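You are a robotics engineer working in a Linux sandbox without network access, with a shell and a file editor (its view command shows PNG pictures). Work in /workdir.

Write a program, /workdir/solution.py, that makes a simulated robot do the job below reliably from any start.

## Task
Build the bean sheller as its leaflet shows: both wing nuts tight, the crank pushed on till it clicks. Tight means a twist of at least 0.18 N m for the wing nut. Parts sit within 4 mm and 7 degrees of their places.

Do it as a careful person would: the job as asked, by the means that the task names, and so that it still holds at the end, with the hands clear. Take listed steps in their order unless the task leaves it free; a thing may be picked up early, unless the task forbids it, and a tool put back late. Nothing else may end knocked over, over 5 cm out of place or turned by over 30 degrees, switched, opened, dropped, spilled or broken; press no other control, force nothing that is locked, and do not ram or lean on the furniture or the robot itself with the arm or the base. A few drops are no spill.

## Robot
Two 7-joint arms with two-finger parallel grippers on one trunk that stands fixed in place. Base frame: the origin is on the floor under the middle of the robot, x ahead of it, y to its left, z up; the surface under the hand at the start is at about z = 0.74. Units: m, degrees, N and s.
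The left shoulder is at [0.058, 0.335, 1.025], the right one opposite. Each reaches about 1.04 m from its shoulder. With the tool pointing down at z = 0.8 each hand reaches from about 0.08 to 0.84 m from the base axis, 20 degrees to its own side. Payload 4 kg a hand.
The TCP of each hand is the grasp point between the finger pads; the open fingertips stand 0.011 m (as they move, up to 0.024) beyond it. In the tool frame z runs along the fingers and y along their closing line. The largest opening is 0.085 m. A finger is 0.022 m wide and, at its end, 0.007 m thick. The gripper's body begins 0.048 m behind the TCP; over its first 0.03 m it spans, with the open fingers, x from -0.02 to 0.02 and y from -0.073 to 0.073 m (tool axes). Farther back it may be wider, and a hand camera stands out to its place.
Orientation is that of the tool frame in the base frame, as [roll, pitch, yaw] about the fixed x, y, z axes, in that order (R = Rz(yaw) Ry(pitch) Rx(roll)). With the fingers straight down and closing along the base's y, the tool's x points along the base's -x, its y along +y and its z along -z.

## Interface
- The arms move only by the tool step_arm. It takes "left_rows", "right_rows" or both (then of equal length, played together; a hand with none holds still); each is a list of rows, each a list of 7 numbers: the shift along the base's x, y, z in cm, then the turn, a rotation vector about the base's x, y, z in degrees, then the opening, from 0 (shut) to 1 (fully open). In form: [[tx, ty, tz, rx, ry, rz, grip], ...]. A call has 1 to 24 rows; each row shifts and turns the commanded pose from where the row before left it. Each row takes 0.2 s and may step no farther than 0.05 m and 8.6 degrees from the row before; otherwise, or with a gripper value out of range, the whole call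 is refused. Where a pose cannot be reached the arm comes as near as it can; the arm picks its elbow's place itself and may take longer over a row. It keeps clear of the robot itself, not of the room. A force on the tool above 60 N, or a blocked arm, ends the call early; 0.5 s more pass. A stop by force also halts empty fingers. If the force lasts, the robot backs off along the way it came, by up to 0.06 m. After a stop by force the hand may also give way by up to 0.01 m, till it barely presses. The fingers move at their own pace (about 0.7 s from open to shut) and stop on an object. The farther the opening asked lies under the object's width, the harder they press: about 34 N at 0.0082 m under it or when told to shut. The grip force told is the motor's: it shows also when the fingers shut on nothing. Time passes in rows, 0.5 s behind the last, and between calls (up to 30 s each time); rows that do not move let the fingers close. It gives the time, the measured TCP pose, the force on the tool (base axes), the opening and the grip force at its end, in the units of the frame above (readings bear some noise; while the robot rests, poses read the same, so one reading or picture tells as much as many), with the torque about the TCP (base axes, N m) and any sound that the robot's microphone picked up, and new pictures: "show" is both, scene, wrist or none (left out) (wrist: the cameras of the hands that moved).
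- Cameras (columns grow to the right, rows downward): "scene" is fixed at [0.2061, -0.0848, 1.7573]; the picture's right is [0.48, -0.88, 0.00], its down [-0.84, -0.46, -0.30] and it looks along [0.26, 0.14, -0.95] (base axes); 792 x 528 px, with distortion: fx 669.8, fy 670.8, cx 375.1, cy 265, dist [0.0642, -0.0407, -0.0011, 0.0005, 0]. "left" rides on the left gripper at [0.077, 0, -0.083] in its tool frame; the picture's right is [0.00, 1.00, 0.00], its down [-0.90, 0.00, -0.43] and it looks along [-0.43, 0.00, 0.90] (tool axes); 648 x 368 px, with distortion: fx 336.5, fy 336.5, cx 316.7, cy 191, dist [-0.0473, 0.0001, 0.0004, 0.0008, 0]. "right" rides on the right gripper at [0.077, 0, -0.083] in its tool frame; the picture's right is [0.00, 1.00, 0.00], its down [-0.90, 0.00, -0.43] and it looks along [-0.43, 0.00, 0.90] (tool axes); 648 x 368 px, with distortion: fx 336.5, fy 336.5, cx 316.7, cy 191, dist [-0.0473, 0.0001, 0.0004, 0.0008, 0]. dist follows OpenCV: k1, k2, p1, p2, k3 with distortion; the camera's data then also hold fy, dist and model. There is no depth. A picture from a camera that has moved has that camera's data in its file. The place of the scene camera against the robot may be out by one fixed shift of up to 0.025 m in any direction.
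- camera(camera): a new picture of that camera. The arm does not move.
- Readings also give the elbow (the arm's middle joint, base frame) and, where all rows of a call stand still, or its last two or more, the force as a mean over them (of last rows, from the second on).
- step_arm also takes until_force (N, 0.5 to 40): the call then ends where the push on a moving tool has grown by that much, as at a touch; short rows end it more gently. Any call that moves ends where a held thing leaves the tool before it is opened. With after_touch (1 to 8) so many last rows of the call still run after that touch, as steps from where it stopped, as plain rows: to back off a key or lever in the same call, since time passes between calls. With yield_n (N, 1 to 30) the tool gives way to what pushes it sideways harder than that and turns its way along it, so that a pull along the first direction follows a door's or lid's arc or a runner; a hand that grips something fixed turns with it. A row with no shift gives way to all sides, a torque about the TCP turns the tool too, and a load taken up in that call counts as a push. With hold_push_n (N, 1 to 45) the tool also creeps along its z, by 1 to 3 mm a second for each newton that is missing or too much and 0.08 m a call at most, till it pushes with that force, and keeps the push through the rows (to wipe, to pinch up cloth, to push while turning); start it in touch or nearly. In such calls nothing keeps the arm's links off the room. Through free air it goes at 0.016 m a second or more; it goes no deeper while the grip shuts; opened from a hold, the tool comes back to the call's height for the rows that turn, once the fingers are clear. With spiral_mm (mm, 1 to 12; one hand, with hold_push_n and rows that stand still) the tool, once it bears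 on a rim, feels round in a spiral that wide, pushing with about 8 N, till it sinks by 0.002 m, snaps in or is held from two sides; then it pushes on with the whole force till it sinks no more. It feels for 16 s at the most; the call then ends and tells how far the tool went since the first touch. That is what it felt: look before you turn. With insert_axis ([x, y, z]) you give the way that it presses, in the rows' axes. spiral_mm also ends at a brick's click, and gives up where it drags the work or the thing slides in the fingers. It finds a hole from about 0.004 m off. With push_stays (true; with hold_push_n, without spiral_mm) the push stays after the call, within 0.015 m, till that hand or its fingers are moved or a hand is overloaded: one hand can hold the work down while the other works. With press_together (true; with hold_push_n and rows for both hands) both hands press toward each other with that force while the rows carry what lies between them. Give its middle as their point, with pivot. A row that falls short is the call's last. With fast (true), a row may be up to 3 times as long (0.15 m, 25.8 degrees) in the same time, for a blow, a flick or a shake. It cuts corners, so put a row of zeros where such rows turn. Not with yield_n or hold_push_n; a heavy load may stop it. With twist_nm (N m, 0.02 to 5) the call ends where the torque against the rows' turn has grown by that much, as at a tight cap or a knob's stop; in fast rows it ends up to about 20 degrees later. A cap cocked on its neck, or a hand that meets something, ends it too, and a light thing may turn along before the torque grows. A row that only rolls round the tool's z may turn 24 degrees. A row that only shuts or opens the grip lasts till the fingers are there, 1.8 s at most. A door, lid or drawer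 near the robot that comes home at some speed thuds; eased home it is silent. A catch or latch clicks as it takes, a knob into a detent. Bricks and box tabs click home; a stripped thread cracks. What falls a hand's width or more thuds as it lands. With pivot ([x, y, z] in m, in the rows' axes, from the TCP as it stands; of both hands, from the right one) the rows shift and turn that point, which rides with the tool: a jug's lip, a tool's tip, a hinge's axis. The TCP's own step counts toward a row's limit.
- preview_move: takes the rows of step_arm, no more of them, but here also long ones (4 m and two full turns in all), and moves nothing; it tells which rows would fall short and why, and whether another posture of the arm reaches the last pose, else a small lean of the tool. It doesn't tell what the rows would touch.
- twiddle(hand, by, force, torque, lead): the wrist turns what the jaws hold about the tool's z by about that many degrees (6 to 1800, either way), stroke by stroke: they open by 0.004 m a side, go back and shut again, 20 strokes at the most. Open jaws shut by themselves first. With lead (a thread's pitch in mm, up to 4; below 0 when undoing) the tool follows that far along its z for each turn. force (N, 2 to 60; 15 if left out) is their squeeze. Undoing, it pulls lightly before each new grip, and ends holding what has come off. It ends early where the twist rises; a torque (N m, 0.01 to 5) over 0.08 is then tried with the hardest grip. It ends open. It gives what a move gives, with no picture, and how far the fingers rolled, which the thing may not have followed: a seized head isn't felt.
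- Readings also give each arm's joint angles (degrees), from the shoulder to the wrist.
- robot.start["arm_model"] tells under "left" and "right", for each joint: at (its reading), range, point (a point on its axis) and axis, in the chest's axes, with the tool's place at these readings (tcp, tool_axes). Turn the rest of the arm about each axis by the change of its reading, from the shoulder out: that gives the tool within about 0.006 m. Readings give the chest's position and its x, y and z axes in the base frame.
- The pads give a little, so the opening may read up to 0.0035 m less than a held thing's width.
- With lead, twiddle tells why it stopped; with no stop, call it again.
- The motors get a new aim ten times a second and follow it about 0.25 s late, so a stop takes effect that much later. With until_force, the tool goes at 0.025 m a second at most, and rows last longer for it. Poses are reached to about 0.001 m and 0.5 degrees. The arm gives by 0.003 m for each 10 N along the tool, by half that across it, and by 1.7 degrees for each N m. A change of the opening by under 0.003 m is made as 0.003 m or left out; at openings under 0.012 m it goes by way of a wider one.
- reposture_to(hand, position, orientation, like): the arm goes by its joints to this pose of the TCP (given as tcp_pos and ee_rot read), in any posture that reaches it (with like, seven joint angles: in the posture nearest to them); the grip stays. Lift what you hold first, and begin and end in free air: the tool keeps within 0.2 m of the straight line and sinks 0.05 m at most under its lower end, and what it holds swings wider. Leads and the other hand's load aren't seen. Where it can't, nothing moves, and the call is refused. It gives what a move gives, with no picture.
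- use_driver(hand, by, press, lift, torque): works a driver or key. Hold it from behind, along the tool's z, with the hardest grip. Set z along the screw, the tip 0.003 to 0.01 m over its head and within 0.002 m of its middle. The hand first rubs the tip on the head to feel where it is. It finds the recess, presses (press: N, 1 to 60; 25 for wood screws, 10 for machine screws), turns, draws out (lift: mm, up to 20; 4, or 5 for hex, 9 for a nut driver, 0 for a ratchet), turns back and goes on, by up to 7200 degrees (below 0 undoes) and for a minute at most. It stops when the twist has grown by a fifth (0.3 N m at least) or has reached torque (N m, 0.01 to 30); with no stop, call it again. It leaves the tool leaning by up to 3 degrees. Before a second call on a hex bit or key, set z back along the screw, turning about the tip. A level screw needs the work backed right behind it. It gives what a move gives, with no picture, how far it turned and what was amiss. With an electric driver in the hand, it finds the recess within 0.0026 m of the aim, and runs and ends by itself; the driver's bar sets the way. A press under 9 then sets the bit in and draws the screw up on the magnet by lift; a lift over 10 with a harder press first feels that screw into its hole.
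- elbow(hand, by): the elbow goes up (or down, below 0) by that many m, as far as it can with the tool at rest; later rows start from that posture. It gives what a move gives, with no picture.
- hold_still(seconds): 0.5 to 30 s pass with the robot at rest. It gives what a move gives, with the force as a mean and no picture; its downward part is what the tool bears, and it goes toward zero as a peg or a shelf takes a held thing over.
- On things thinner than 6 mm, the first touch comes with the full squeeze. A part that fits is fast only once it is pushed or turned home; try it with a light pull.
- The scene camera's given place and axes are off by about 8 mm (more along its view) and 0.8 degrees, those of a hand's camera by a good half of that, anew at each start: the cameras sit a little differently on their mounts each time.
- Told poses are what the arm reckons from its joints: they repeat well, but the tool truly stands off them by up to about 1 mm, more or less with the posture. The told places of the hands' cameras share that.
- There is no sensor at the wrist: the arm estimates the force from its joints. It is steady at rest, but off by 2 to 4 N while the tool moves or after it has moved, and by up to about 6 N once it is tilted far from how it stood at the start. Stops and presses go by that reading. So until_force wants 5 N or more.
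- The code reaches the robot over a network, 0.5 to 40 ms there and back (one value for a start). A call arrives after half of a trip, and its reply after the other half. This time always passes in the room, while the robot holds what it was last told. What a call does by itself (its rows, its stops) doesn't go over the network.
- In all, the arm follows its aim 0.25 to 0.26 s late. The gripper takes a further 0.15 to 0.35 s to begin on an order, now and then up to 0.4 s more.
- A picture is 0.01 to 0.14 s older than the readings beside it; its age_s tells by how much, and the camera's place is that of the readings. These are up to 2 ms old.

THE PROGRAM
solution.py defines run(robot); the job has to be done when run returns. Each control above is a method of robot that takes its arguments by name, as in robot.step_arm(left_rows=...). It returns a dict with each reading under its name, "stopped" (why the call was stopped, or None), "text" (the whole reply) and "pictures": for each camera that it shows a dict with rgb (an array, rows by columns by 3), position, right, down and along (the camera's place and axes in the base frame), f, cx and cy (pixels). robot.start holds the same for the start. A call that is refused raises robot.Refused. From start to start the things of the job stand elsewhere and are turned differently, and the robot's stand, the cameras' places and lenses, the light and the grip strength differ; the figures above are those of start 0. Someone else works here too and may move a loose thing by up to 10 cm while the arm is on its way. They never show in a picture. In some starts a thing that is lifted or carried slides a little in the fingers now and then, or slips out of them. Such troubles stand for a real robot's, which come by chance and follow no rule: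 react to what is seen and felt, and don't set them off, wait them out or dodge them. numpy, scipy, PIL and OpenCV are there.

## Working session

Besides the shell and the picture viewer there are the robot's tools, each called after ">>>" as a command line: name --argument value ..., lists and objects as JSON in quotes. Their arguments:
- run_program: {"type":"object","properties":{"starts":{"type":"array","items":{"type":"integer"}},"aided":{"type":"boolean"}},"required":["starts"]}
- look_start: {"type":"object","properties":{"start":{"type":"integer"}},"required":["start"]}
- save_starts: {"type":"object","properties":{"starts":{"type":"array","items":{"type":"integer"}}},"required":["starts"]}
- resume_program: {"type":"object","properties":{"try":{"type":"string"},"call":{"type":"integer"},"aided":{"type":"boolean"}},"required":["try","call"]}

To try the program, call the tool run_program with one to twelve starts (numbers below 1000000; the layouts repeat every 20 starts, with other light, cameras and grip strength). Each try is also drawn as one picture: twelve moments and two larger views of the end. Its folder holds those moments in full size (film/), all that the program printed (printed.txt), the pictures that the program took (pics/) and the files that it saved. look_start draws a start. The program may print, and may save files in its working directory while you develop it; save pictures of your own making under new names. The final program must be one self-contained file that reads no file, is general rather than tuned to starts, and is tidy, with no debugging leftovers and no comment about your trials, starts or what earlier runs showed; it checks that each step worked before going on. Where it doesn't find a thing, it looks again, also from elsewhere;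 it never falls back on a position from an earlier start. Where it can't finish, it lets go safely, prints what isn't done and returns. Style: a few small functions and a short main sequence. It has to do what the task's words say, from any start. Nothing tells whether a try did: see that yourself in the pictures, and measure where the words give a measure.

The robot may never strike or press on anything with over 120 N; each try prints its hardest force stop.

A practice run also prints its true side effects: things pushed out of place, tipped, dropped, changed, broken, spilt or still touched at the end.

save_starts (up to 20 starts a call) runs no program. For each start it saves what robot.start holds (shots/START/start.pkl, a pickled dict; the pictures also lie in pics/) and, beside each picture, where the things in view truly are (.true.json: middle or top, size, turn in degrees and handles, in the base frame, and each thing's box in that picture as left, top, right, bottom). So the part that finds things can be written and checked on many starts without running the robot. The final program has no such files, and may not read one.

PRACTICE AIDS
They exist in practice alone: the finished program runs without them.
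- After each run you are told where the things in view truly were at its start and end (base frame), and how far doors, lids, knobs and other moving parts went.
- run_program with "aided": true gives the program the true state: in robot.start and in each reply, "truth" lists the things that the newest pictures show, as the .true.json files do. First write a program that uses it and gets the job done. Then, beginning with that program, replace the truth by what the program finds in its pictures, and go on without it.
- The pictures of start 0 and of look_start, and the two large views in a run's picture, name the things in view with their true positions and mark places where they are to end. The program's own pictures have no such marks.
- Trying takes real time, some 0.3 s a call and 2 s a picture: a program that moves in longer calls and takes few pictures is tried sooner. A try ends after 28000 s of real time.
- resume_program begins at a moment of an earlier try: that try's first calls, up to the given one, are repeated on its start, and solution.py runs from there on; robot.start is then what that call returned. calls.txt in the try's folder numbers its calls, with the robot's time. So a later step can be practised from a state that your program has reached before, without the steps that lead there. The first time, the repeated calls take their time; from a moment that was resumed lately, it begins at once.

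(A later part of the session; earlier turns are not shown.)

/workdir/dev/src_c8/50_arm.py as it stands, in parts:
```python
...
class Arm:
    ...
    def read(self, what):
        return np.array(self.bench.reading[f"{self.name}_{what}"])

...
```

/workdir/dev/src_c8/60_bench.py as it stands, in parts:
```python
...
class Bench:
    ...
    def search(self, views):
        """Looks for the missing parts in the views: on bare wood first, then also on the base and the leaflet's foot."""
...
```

```bash
cd /workdir/runs; for d in 026_start62 026_start67 026_start64; do echo "=== $d"; sed -n '/saved survey/,$p' $d/log.txt | cut -c1-190 | grep -v "base seen\|sink\|let go"; done
```

```text
=== 026_start62
[39 203s] == saved survey
[44 222s] studied side frame 1117.09 0.36 1121.53 0.36 [ 0.09 -0.05  0.52] TRUE [-0.2 -0.   0.3] tilt 0 vs 0
[48 249s] studied side frame 820.42 0.26 820.44 0.26 [0.   0.05 0.06] TRUE [-0.   0.1  0.2] tilt 0 vs 0
[48 249s] move side frame left 1.4 [  70.22  249.83   95.86 -127.11 -127.21    0.2 ] [   0.     62.    110.04  127.28 -127.28    0.  ] True side frame 60
[51 263s] before grasp [ 0.22 -0.33 -0.62 -0.04 -0.1   0.16] 0.35 TRUE [-0.2  0.4  0.8] tilt 0 vs 0
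[58 272s] gripped 60.1 29.6 [ 0.1 -1.   0.3] [0.15 0.19 0.1  0.17 0.02 0.09]
[60 274s] in hand [-0.7  -0.06  0.32 -0.28  0.12  0.  ] 0.53 60.1 TRUE [ 1.  -0.  -0.8] tilt 0 vs 0
[61 276s] INJECT side frame at [ 70. 249.  73.] v [0. 0. 5.]
[63 278s] SNAG the side frame has left the fingers
[74 304s] found side frame [  70.83  249.38  -14.12   -0.2    -0.12 -179.23] 0.28
[78 332s] studied side frame 847.27 0.27 848.85 0.27 [0.07 0.11 0.03] TRUE [ 0.4  0.2 -0.1] tilt 0 vs 0
[78 332s] move side frame left 1.4 [  70.8   249.8    96.18  128.04 -126.27   -0.26] [  -0.     62.    110.04 -127.28 -127.28   -0.  ] True side frame 60
[81 337s] before grasp [-0.09  0.31 -0.76  0.05  0.1   0.18] 0.38 TRUE [ 0.4 -0.1  0.6] tilt 0 vs 0
[88 346s] gripped 60.1 30.9 [-0.4 -0.5  1.2] [ 0.4  -0.23 -0.22 -0.35  0.03 -0.13]
[90 348s] in hand [-0.55 -0.09  0.56  0.47  0.07  0.31] 0.43 60.1 TRUE [ 0.7  0.6 -0.9] tilt 0 vs 0
[93 360s] in hand [-0.22  0.03 -0.07  0.15  0.17 -0.07] 0.53 60.1 TRUE [ 1.6 -0.4 -1.4] tilt 0 vs 0
[109 390s] seated [-0.36 -0.08 -0.3  -0.33  0.05  0.15] 0.53 -0.23 TRUE [-0.6  0.1  0.3] tilt 0 vs 0
[110 391s] == saved 0 side frame
[110 391s] move side frame left 1.8 [  70.32  189.93   95.76 -127.07 -127.19    0.06] [   0.    -62.    110.04  127.28 -127.28    0.  ] True side frame 60
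[113 394s] before grasp [ 0.17 -0.91 -0.71 -0.16 -0.14 -0.02] 0.46 TRUE [-0.2  0.7  1. ] tilt 0 vs 0
[120 403s] gripped 60.1 31.9 [-1.4 -0.2  1.5] [ 0.2  -0.08 -0.28  0.15 -0.24 -0.27]
[122 405s] in hand [-0.16 -0.04 -0.02  0.13  0.35  0.18] 0.55 60.1 TRUE [ 0.8 -0.5 -1.5] tilt 0 vs 0
[123 406s] INJECT side frame at [ 70. 189.  78.] v [ -3. -11.   7.]
[125 409s] SNAG the side frame has left the fingers
[136 457s] gone wing nut
[136 457s] found side frame [ -95.37  105.95   15.94 -114.58  -29.41 -108.33] 0.13
[136 457s] found wing nut [ -0.85 125.93  -6.68  91.47   7.3   33.17] 0.13
[140 503s] studied side frame 160.56 0.11 144.39 0.1 [-0.1  -0.72  0.68] TRUE [44.   2.  -0.5] tilt 84 vs 87
[149 538s] gone wing nut
[149 538s] found side frame [-54.55 103.98  -5.74  52.5   89.86  90.29] 0.15
[149 538s] found wing nut [ -26.18 -129.72   -6.75   79.09   44.23   19.67] 0.23
[153 578s] studied side frame 92.77 0.07 206.27 0.12 [-0.59  0.25 -1.94] TRUE [ 2.8 -4.  21.4] tilt 84 vs 90
[162 613s] found side frame [-52.38 108.05   1.78  60.8   92.83  89.05] 0.16
[166 651s] studied side frame 107.93 0.07 197.91 0.12 [77.24 37.34 -3.26] TRUE [-8.6 10.8 -0.6] tilt 84 vs 90
[175 686s] found side frame [-51.98 107.72   1.1   57.35  92.53  88.82] 0.15
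[179 724s] studied side frame 120.98 0.08 264.17 0.17 [ 1.02 -2.11  1.34] TRUE [ 1.4 -4.4 23.8] tilt 84 vs 89
[179 724s] move side frame left 6.9 [ 37.35 166.08   4.47 -90.   155.88  -0.  ] None False side frame 71.9
[182 756s] before grasp [-0.05  0.5  -0.1  -0.18  0.26  0.28] 0.05 TRUE [ 1.6 -5.2 24.3] tilt 84 vs 88
[182 756s] SNAG the side frame is not where it was
[193 793s] gone side frame
[193 793s] found side frame [-51.7  107.63   1.05  56.73  91.61  89.92] 0.15
[197 831s] studied side frame 124.95 0.08 304.14 0.18 [ 1.73 -1.52  0.97] TRUE [ 0.3 -5.1 23.4] tilt 84 vs 90
[197 831s] move side frame left 5.6 [  42.16  193.62   14.47   90.   -155.88    0.  ] None False side frame 21.8
[200 864s] before grasp [-0.2   1.49 -0.03 -0.16 -0.12 -1.52] 0.19 TRUE [-0.3 -5.2 23.5] tilt 84 vs 90
[207 873s] gripped 5.9 34.9 [10.1 -5.2  1.4] [ 0.82 -6.04 -1.2   0.72 -0.3   0.27]
[208 875s] SNAG the side frame has left the fingers
[220 914s] gone top plate
[220 914s] gone white roller
[220 914s] gone black roller
[220 914s] found top plate [-176.12  294.47   -4.89   -0.17    0.39    0.58] 0.48
[220 914s] found white roller [-102.11  296.99    2.28    0.35    0.      0.21] 0.3
[220 914s] found black roller [-31.12 297.69   2.06   0.49   0.     0.36] 0.27
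[220 914s] found side frame [ 46.39 155.17   8.03  77.19 -54.55 -55.07] 0.15
[224 965s] studied side frame 183.95 0.08 238.36 0.16 [-83.82  58.33 -82.83] TRUE [65.9  0.8 29.2] tilt 0 vs 90
[224 965s] move side frame left 15.1 [-71.23 101.64  54.98  90.16  90.84 -52.31] [-25.38 -62.    99.32 173.87  -0.    46.59] True side frame 16
[229 978s] before grasp [-0.9   1.05  0.06  0.23 -0.04 -0.18] -0.04 TRUE [66.6 -0.3 28.9] tilt 0 vs 90
[229 978s] SNAG the side frame is not where it was
[241 1022s] gone side frame
[241 1022s] found side frame [-63.22 112.84   5.81  52.45  89.97  70.78] 0.13
[245 1061s] studied side frame 251.5 0.14 249.45 0.16 [ 0.51 -0.71 -0.18] TRUE [-1.5  1.7 11.2] tilt 86 vs 86
[245 1061s] move side frame left 24.2 [  31.63  145.96   14.6    27.31 -174.64   18.89] [-148.31  101.88   16.84 -147.31  -80.22    2.95] False side frame 60
[250 1084s] before grasp [-0.64 -0.13  0.52  0.81 -0.51  0.28] 0.27 TRUE [-0.8  1.5  9.9] tilt 86 vs 87
[257 1093s] gripped 61.1 33.4 [ 0.3 -1.3  1.3] [-0.65  0.58 -0.21  0.19  0.21 -0.18]
[259 1095s] in hand [-0.36  0.29  1.51  1.68 -0.51  0.31] 0.17 61.1 TRUE [  1.3   0.3 -11.4] tilt 86 vs 87
[263 1117s] set down None [-0.25  2.22  0.7   0.11 -0.06 -0.07] [-0.6  0.6  2.9]
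[270 1136s] studied side frame -88.88 -0.06 555.17 0.25 [ 89.5  142.94   6.06] TRUE [-0.9  0.5 -0.1] tilt 90 vs 90
[270 1136s] move side frame left 15.1 [-160.92   98.22    5.7  -118.11  -66.17  -67.67] [  0.   -50.58 110.78 110.4  110.4  -29.58] True side frame 60
[275 1154s] before grasp [ 0.35  0.94 -0.77  0.36 -0.44  0.01] 0.32 TRUE [-1.2 -0.4  1.2] tilt 90 vs 90
[282 1164s] gripped 60.1 29.9 [ 0.8 -2.8  1.6] [-0.13  1.44 -1.72 -0.23 -0.16 -0.06]
[284 1166s] in hand [ 0.03 -0.02  0.29  0.53  0.18 -0.6 ] 0.42 60.1 TRUE [ 0.7  0.  -0.9] tilt 90 vs 89
[288 1174s] in hand [ 0.02  0.07  0.08  0.31 -0.15  0.09] 0.37 60.1 TRUE [ 1.5 -0.6 -1.2] tilt 180 vs 0
[297 1199s] spiral [ 3.05  0.54 59.87 -0.06  0.67 -0.01] [ 0.7  0.  -0.7]
[300 1223s] spiral [-0.19  0.77 -1.19  0.13  0.41 -0.06] [ 0.2 -3.7  4.4]
[309 1240s] seated [-1.98  1.71 -0.15  1.    0.01 -1.95] 0.36 0.01 TRUE [-1.  -0.7  0.2] tilt 180 vs 1
[310 1241s] == saved 1 side frame
=== 026_start67
[39 176s] == saved survey
[44 194s] studied side frame 905.08 0.3 910.06 0.31 [-0.1  -0.04  0.22] TRUE [ 0.3  0.1 -0.3] tilt 0 vs 0
[48 222s] studied side frame 1070.64 0.36 1070.9 0.36 [-0.04 -0.01  0.18] TRUE [ 0.2  0.1 -0.2] tilt 0 vs 0
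[48 222s] move side frame left 1.1 [  69.83  249.94   96.34  127.26 -127.13   -0.01] [   0.     62.    110.04  127.28 -127.28    0.  ] True side frame 60
[51 227s] before grasp [-0.05  0.92 -0.48  0.21  0.15  0.3 ] 0.44 TRUE [ 0.1 -0.6  0.2] tilt 0 vs 0
[58 236s] gripped 60.0 35.0 [-2.1 -1.5 -0.4] [ 0.92 -0.4   0.08 -0.16 -0.28 -0.25]
[60 238s] in hand [ 0.13 -0.17  0.7  -0.03  0.48  0.37] 0.45 60.0 TRUE [ 0.4  0.1 -1.1] tilt 0 vs 0
[61 240s] INJECT side frame at [ 70. 250.  73.] v [-2. -4.  0.]
[63 242s] SNAG the side frame has left the fingers
[74 281s] gone side frame
[74 281s] found side frame [ 74.76 171.23 -14.44   0.12  -2.13  -0.32] 0.15
[109 441s] gone wing nut
[109 441s] gone wing nut
[109 441s] found wing nut [ -53.67 -129.61   -7.19   91.59   -2.35  -28.38] 0.27
[109 441s] found wing nut [  94.13 -390.08   -6.69   66.35   89.01  104.53] 0.24
[114 485s] studied side frame 487.61 0.17 325.15 0.12 [ 0.58 -0.84 -0.42] TRUE [-3.2  9.6  1.4] tilt 10 vs 3
[114 485s] move side frame left 1.7 [ 70.61 170.83  95.62 126.94 125.27   4.02] [  -0.     62.    110.04 -127.28 -127.28   -0.  ] True side frame 60
[118 500s] before grasp [-1.92  1.36 -0.09  0.68  0.61  1.69] 0.24 TRUE [-2.   9.   1.4] tilt 10 vs 3
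[125 510s] gripped 60.8 36.1 [-2.9  0.2 -0. ] [ 0.55 -1.01 -1.03  0.16  0.23 -0.26]
[127 511s] in hand [ 2.49 -0.07  0.21  1.22  8.09  0.88] 0.39 60.4 TRUE [ 1.3  0.5 -0.5] tilt 10 vs 10
[130 515s] in hand [ 0.18  0.04 -0.26 -0.12 -0.77  0.21] 0.48 60.4 TRUE [ 0.6  0.3 -0.1] tilt 1 vs 1
[146 544s] seated [-0.2  -0.19 -0.2  -0.13  0.01 -0.14] 0.52 -0.18 TRUE [0.2 0.2 0.2] tilt 0 vs 0
[147 545s] == saved 0 side frame
[322 1411s] FATAL the side frame cannot be found
=== 026_start64
[39 163s] == saved survey
[44 181s] studied side frame 948.14 0.31 948.79 0.31 [-0.04  0.04  0.06] TRUE [-0.  -0.1 -0.3] tilt 0 vs 0
[48 209s] studied side frame 1245.31 0.41 1251.65 0.42 [ 0.03  0.   -0.14] TRUE [-0.  -0.  -0.5] tilt 0 vs 0
[48 209s] move side frame left 1.1 [  70.08  189.94   96.53 -127.19  127.32    0.15] [   0.     62.    110.04  127.28 -127.28    0.  ] True side frame 60
[51 214s] before grasp [-0.19  0.18 -0.6  -0.02  0.09  0.29] 0.4 TRUE [ 0.1 -0.2  0.1] tilt 0 vs 0
[58 223s] gripped 59.9 37.0 [-1.8 -1.1 -0.5] [-0.15  0.68  0.31 -0.16 -0.25  0.07]
[60 225s] in hand [-0.67 -0.11  0.41  0.4   0.47  0.02] 0.47 59.9 TRUE [ 0.5 -0.  -0.8] tilt 0 vs 0
[61 226s] INJECT side frame at [ 70. 190.  72.] v [-4. -8.  7.]
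[63 229s] SNAG the side frame has left the fingers
[74 268s] found side frame [ 65.48 179.97  -5.45  75.81   1.3    0.88] 0.24
[79 298s] studied side frame 936.86 0.41 682.34 0.31 [-0.42  0.07 -0.26] TRUE [ 0.1  0.  -0.2] tilt 75 vs 75
[79 298s] move side frame left 10.0 [  67.84   86.7    32.62  120.57 -118.08   14.89] [-145.66  104.44   32.34   64.23 -153.24    7.5 ] False side frame 60
[84 316s] before grasp [-0.06 -0.15 -0.69 -0.39 -0.2  -0.02] 0.53 TRUE [0.2 0.1 0.1] tilt 75 vs 75
[91 325s] gripped 59.9 36.1 [-3.1 -0.2  0.4] [ 0.18  0.2   0.44 -0.36  0.19  0.03]
[93 326s] in hand [-1.1  -0.04  0.68  0.26 -0.28  0.03] 0.53 59.9 TRUE [ 1.5  0.5 -0.6] tilt 75 vs 75
[97 337s] set down stopped in row 20 (left hand): the force on the tool changed [ 1.07 -0.88 -0.21  0.3  -0.22 -0.15] [-2.5 -0.3 -1.4]
[104 368s] studied side frame 221.04 0.11 929.32 0.46 [  9.97 -10.44  -0.63] TRUE [-0.4  0.1 -0.3] tilt 90 vs 90
[104 368s] move side frame left 2.0 [  70.09  250.02   96.38 -127.47 -126.96    0.03] [  -0.     62.    110.04 -127.28 -127.28   -0.  ] True side frame 60
[107 380s] before grasp [-0.14 -0.41 -0.49  0.04 -0.01  0.32] 0.48 TRUE [0.1 0.4 0.2] tilt 0 vs 0
[114 390s] gripped 59.9 35.1 [-2.3  0.1 -2. ] [ 0.16 -0.11  0.25 -0.17 -0.37  0.14]
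[116 391s] in hand [-0.5  -0.06  0.26  0.09  0.65 -0.18] 0.55 59.9 TRUE [ 0.6 -0.1 -0.2] tilt 0 vs 0
[120 396s] in hand [-0.05 -0.01  0.07 -0.02  0.03 -0.02] 0.54 59.9 TRUE [ 0.5  0.  -0.5] tilt 0 vs 0
[129 417s] spiral [ 0.58  1.23 44.42 -0.22 -0.92 -0.42] [-2.7  1.4 -1.4]
[136 428s] seated [-0.68 -0.07 -0.26 -0.1   0.09  0.07] 0.54 -0.2 TRUE [-0.3  0.1  0.3] tilt 0 vs 0
[137 429s] == saved 0 side frame
[137 429s] move side frame left 14.1 [-159.21   90.41    5.88 -128.95  -53.12  -74.09] [  0.   -50.58 110.78 110.4  110.4  -29.58] True side frame 60
[142 437s] before grasp [ 0.05 -0.03 -0.09  0.26 -0.33  0.15] 0.45 TRUE [-0.6  0.2  0.2] tilt 90 vs 90
[149 446s] gripped 59.9 39.9 [-4.   1.9 -0.5] [ 0.55 -0.32 -0.24  0.23  0.06 -0.26]
[151 447s] in hand [-0.27  0.07 -0.06 -0.35  0.01  0.06] 0.53 59.9 TRUE [ 0.4  0.4 -0.7] tilt 90 vs 90
[152 448s] INJECT side frame at [-81. 169.  63.] v [  4. -12.   2.]
[154 451s] SNAG the side frame has left the fingers
[167 503s] found side frame [-160.62   60.36    0.67   27.93  102.27   94.89] 0.33
[171 530s] studied side frame 633.71 0.35 390.74 0.23 [-1.41 -1.61 -0.28] TRUE [-0.6  0.4 -0. ] tilt 90 vs 90
[171 530s] move side frame right 20.8 [-120.05  109.42   16.88  142.08   56.72  -29.52] [ -0.   -77.28  63.62 -90.73 -90.73 -52.38] True side frame 60
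[176 556s] before grasp [-1.09 -0.31 -0.01 -1.04 -0.92 -0.14] 0.31 TRUE [0.4 0.8 0.1] tilt 90 vs 90
[183 565s] gripped 60.5 37.5 [0.2 0.8 0.4] [ 0.18 -0.31 -0.6  -0.02  0.31  0.06]
[185 567s] in hand [-0.46  0.07  0.14 -0.96 -0.8   0.31] 0.38 60.5 TRUE [ 1.1 -0.1 -0.8] tilt 90 vs 90
[189 580s] in hand [ 0.11 -0.2  -0.42 -0.32  0.41  0.47] 0.39 60.5 TRUE [ 1.   0.  -0.7] tilt 180 vs 0
[207 624s] seated [ 0.1   0.14 -1.01  0.15  0.01 -0.5 ] 0.41 -0.98 TRUE [-0.1 -0.1  1. ] tilt 180 vs 0
[208 625s] == saved 1 side frame
```

```bash
cd /workdir/dev; python3 shots.py 026_start64 171 176 185 189 204 207; cp ../pics/a.png ../pics/b.png;  python3 shots.py 026_start62 136 140 153 179 245 270 m; grep -m3 -n "tilt" ../runs/026_start64/texts.txt | cut -c1-300
```

```text
(no output)
```

View /workdir/pics/b.png

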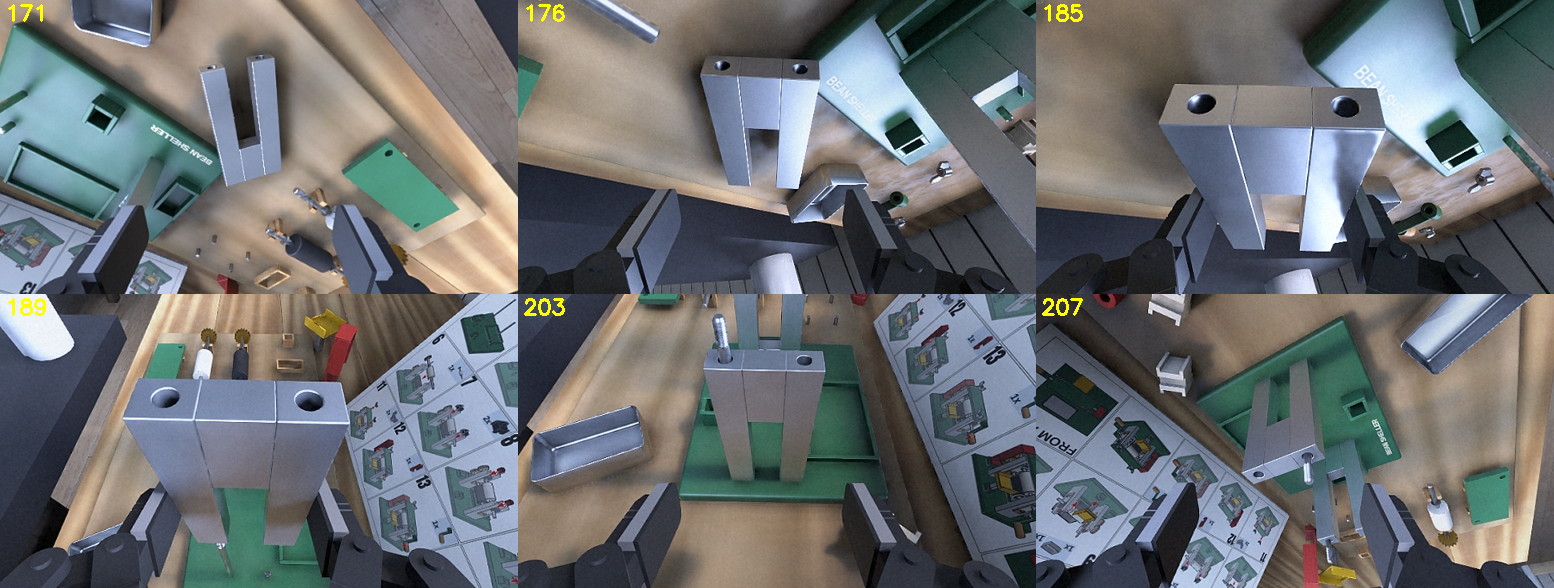

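View /workdir/pics/a.png

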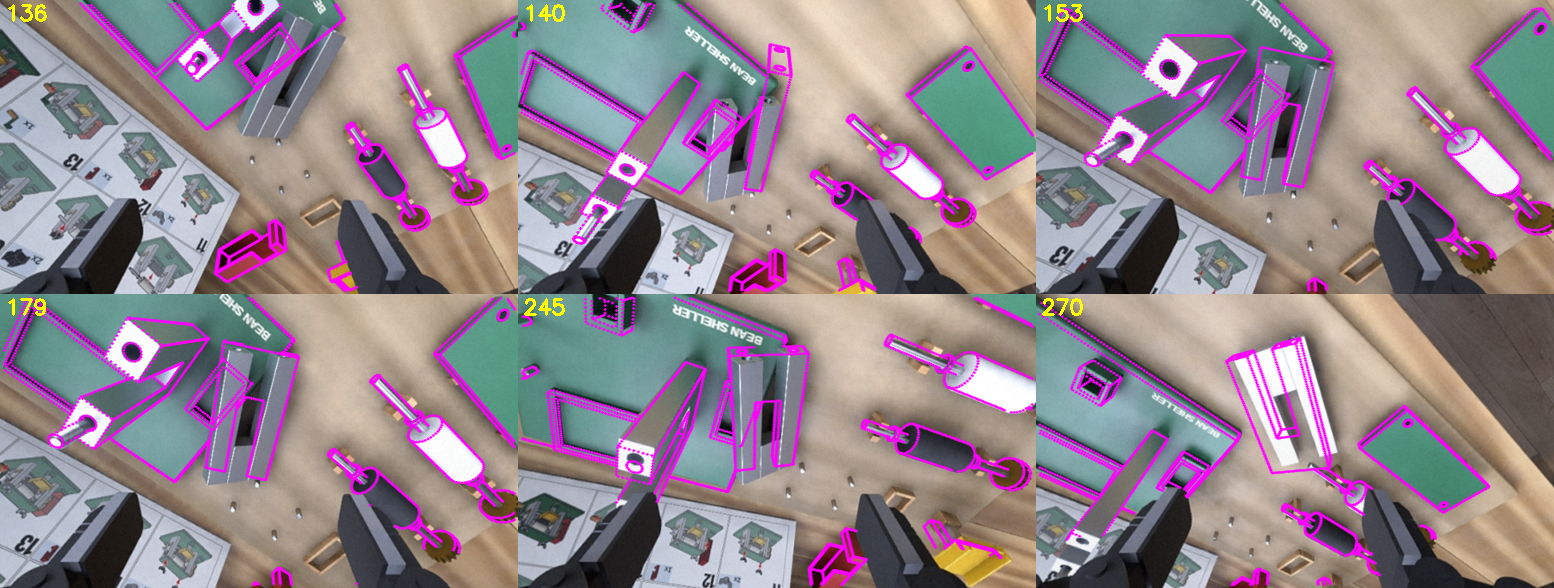

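```bash
cd /workdir/dev; python3 shots.py 026_start67 64 68 71 74 150 153 156 160 163 m; grep -c . ../runs/026_start67/texts.txt; grep "camera" ../runs/026_start67/texts.txt | awk '{printf $1" "}'
```

```text
325
5 7 9 11 13 15 17 19 21 24 26 28 30 32 34 36 38 42 44 46 48 51 60 64 70 72 74 78 80 82 84 86 88 90 92 95 97 99 101 103 105 107 109 112 114 118 127 130 144 146 151 153 155 159 161 163 165 167 169 171 173 176 178 180 182 184 186 188 190 195 197 199 203 205 207 209 211 213 215 217 220 222 224 226 228 230 232 234 239 241 243 247 249 251 253 255 257 259 261 264 266 268 270 272 274 276 278 283 285 287 291 293 295 297 299 301 303 305 308 310 312 314 316 318 320 322 
```

View /workdir/pics/a.png

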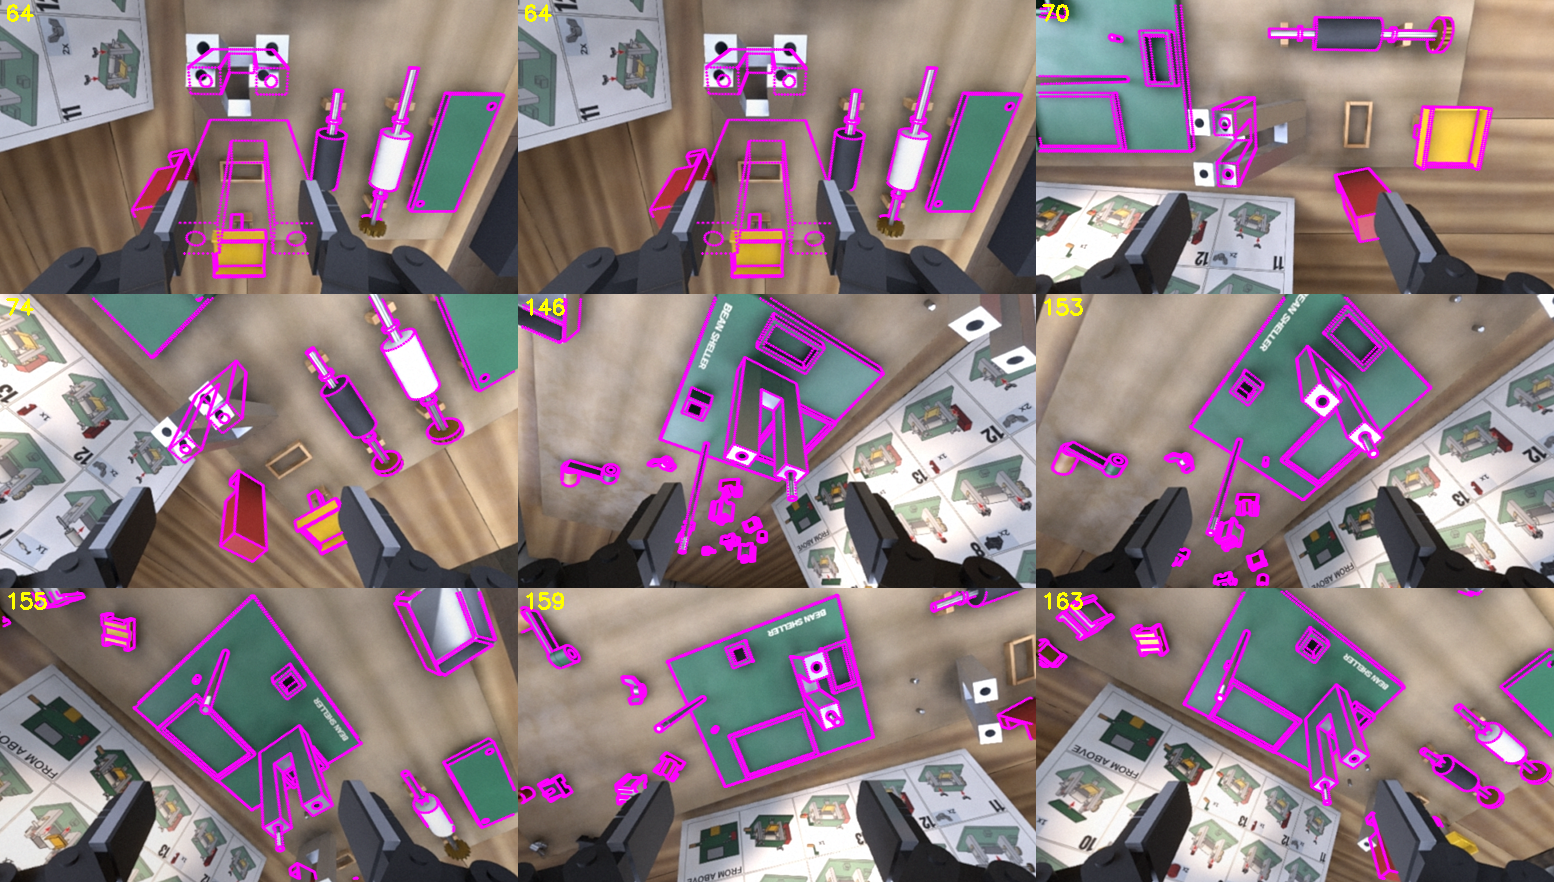

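```bash
cd /workdir/runs; cat 02[45]_*/log.txt | python3 -c "
import sys,re,numpy as np,collections
D=collections.defaultdict(list);F=collections.defaultdict(list);B=collections.defaultdict(list);last=None
for l in sys.stdin:
    m=re.search(r'studied ([a-z ]+) (-?[\d.]+) (-?[\d.]+) (-?[\d.]+) (-?[\d.]+)',l)
    if m: D[m.group(1)].append(max(float(m.group(3)),float(m.group(5))))
    m=re.search(r'found ([a-z ]+) \[.*\] ([\d.]+)',l)
    if m: F[m.group(1)].append(float(m.group(2)))
    m=re.search(r'move ([a-z ]+) (left|right)',l)
    if m: last=m.group(1)
    m=re.search(r'before grasp \[.*?\] (-?[\d.]+)',l)
    if m: B[last].append(float(m.group(1)))
for k in D: print('%-14s'%k,'studied',len(D[k]),np.percentile(D[k],[0,10,50,100]).round(2),'found',np.percentile(F[k],[0,10,50,100]).round(2),'before',np.percentile(B[k],[0,10,50,100]).round(2))
"; cat ../dev/f7.py; python3 - <<'E'
import pickle,glob
import json
f=glob.glob('/workdir/shots/0/pics/*true.json')[0];print(open(f).read()[:900])
E
```

```text
side frame     studied 12 [0.28 0.31 0.34 0.39] found [0.23 0.27 0.33 0.38] before [0.29 0.32 0.42 0.5 ]
brass bearing  studied 13 [0.31 0.32 0.36 0.4 ] found [0.22 0.23 0.25 0.3 ] before [0.26 0.31 0.35 0.4 ]
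black roller   studied 6 [0.27 0.27 0.28 0.29] found [0.29 0.29 0.3  0.32] before [0.15 0.27 0.3  0.34]
white bearing  studied 17 [-0.11  0.22  0.33  0.4 ] found [0.21 0.22 0.28 0.35] before [-0.12  0.31  0.42  0.59]
white roller   studied 6 [0.25 0.26 0.28 0.3 ] found [0.31 0.32 0.33 0.35] before [0.28 0.29 0.32 0.36]
black bearing  studied 12 [0.17 0.28 0.36 0.4 ] found [0.18 0.21 0.29 0.32] before [0.23 0.3  0.37 0.41]
red buffer     studied 12 [0.48 0.49 0.55 0.59] found [0.4  0.44 0.52 0.55] before [0.41 0.47 0.5  0.57]
pod pan        studied 6 [0.27 0.28 0.29 0.36] found [0.27 0.28 0.29 0.35] before [0.22 0.23 0.28 0.33]
feed chute     studied 8 [0.38 0.39 0.42 0.43] found [0.33 0.33 0.36 0.42] before [0.33 0.34 0.38 0.48]
top plate      studied 5 [0.47 0.47 0.49 0.51] found [0.48 0.48 0.5  0.52] before [0.25 0.56 0.58 0.63]
wing nut       studied 32 [0.21 0.26 0.31 0.4 ] found [0.16 0.18 0.3  0.33] before [0.22 0.25 0.34 0.41]
gear guard     studied 11 [0.37 0.4  0.45 0.5 ] found [0.13 0.2  0.32 0.49] before [0.36 0.36 0.4  0.57]
crank          studied 7 [0.35 0.36 0.38 0.4 ] found [0.33 0.35 0.38 0.39] before [0.41 0.42 0.44 0.49]
from data import *
src('40','50','60',g=globals())
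leaf=pickle.load(open('leaf.pkl','rb'))
def show(T): return ''
class A: load=None
def one(run):
    V,T=bench(run);b=Bench.__new__(Bench);b.arms=[A(),A()];b.leaflet=leaf[run];b.parts=[];L=[]
    globals()['note']=lambda *a:L.append(a[-1])
    t0=time.time();b.search(V['left']+V['right']);old=pickle.load(open(f'found_{run[-7:]}.pkl','rb'));out=[f'{run[-7:]} {len(b.parts)} {time.time()-t0:.0f}s']
    for p,q in zip(b.parts,L):
        e=min(np.linalg.norm(apply(f[1],p.kind.shape.centre)-p.centre) for f in old if f[0]==p.kind.name)
        if e>2 or q<0.2: out.append(f'   {p.kind.name} e {e:.1f} q {q:.2f} {p.centre.round()}')
    return '\n'.join(out)
if __name__=='__main__':
    from multiprocessing import Pool
    cv2.setNumThreads(1)
    with Pool(2) as p:
        for t in p.imap(one,RUNS): print(t,flush=True)
{"time_s": 0.0, "things": [{"name": "side frame", "centre": [0.573, 0.23, 0.811], "size": [0.016, 0.06, 0.118], "yaw": -90.0, "tilt": 0, "foot_top_z": [0.752, 0.87], "box": [289, 117, 324, 187]}, {"name": "brass bearing", "centre": [0.556, -0.162, 0.76], "size": [0.024, 0.028, 0.016], "yaw": -20.0, "tilt": 0, "foot_top_z": [0.752, 0.768], "box": [513, 276, 539, 301]}, {"name": "white bearing", "centre": [0.56, -0.098, 0.767], "size": [0.024, 0.028, 0.031], "yaw": 118.0, "tilt": 0, "foot_top_z": [0.752, 0.783], "box": [480, 254, 500, 278]}, {"name": "black bearing", "centre": [0.589, -0.282, 0.764], "size": [0.024, 0.028, 0.024], "yaw": 165.0, "tilt": 0, "foot_top_z": [0.752, 0.776], "box": [605, 304, 612, 311]}, {"name": "red buffer", "centre": [0.639, -0.23, 0.748], "size": [0.017, 0.016, 0.016], "yaw": 11.0, "tilt": 0, "foot_top_z": [0.74, 0.756], "box": [580, 259, 594, 272]}, {"name":
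```

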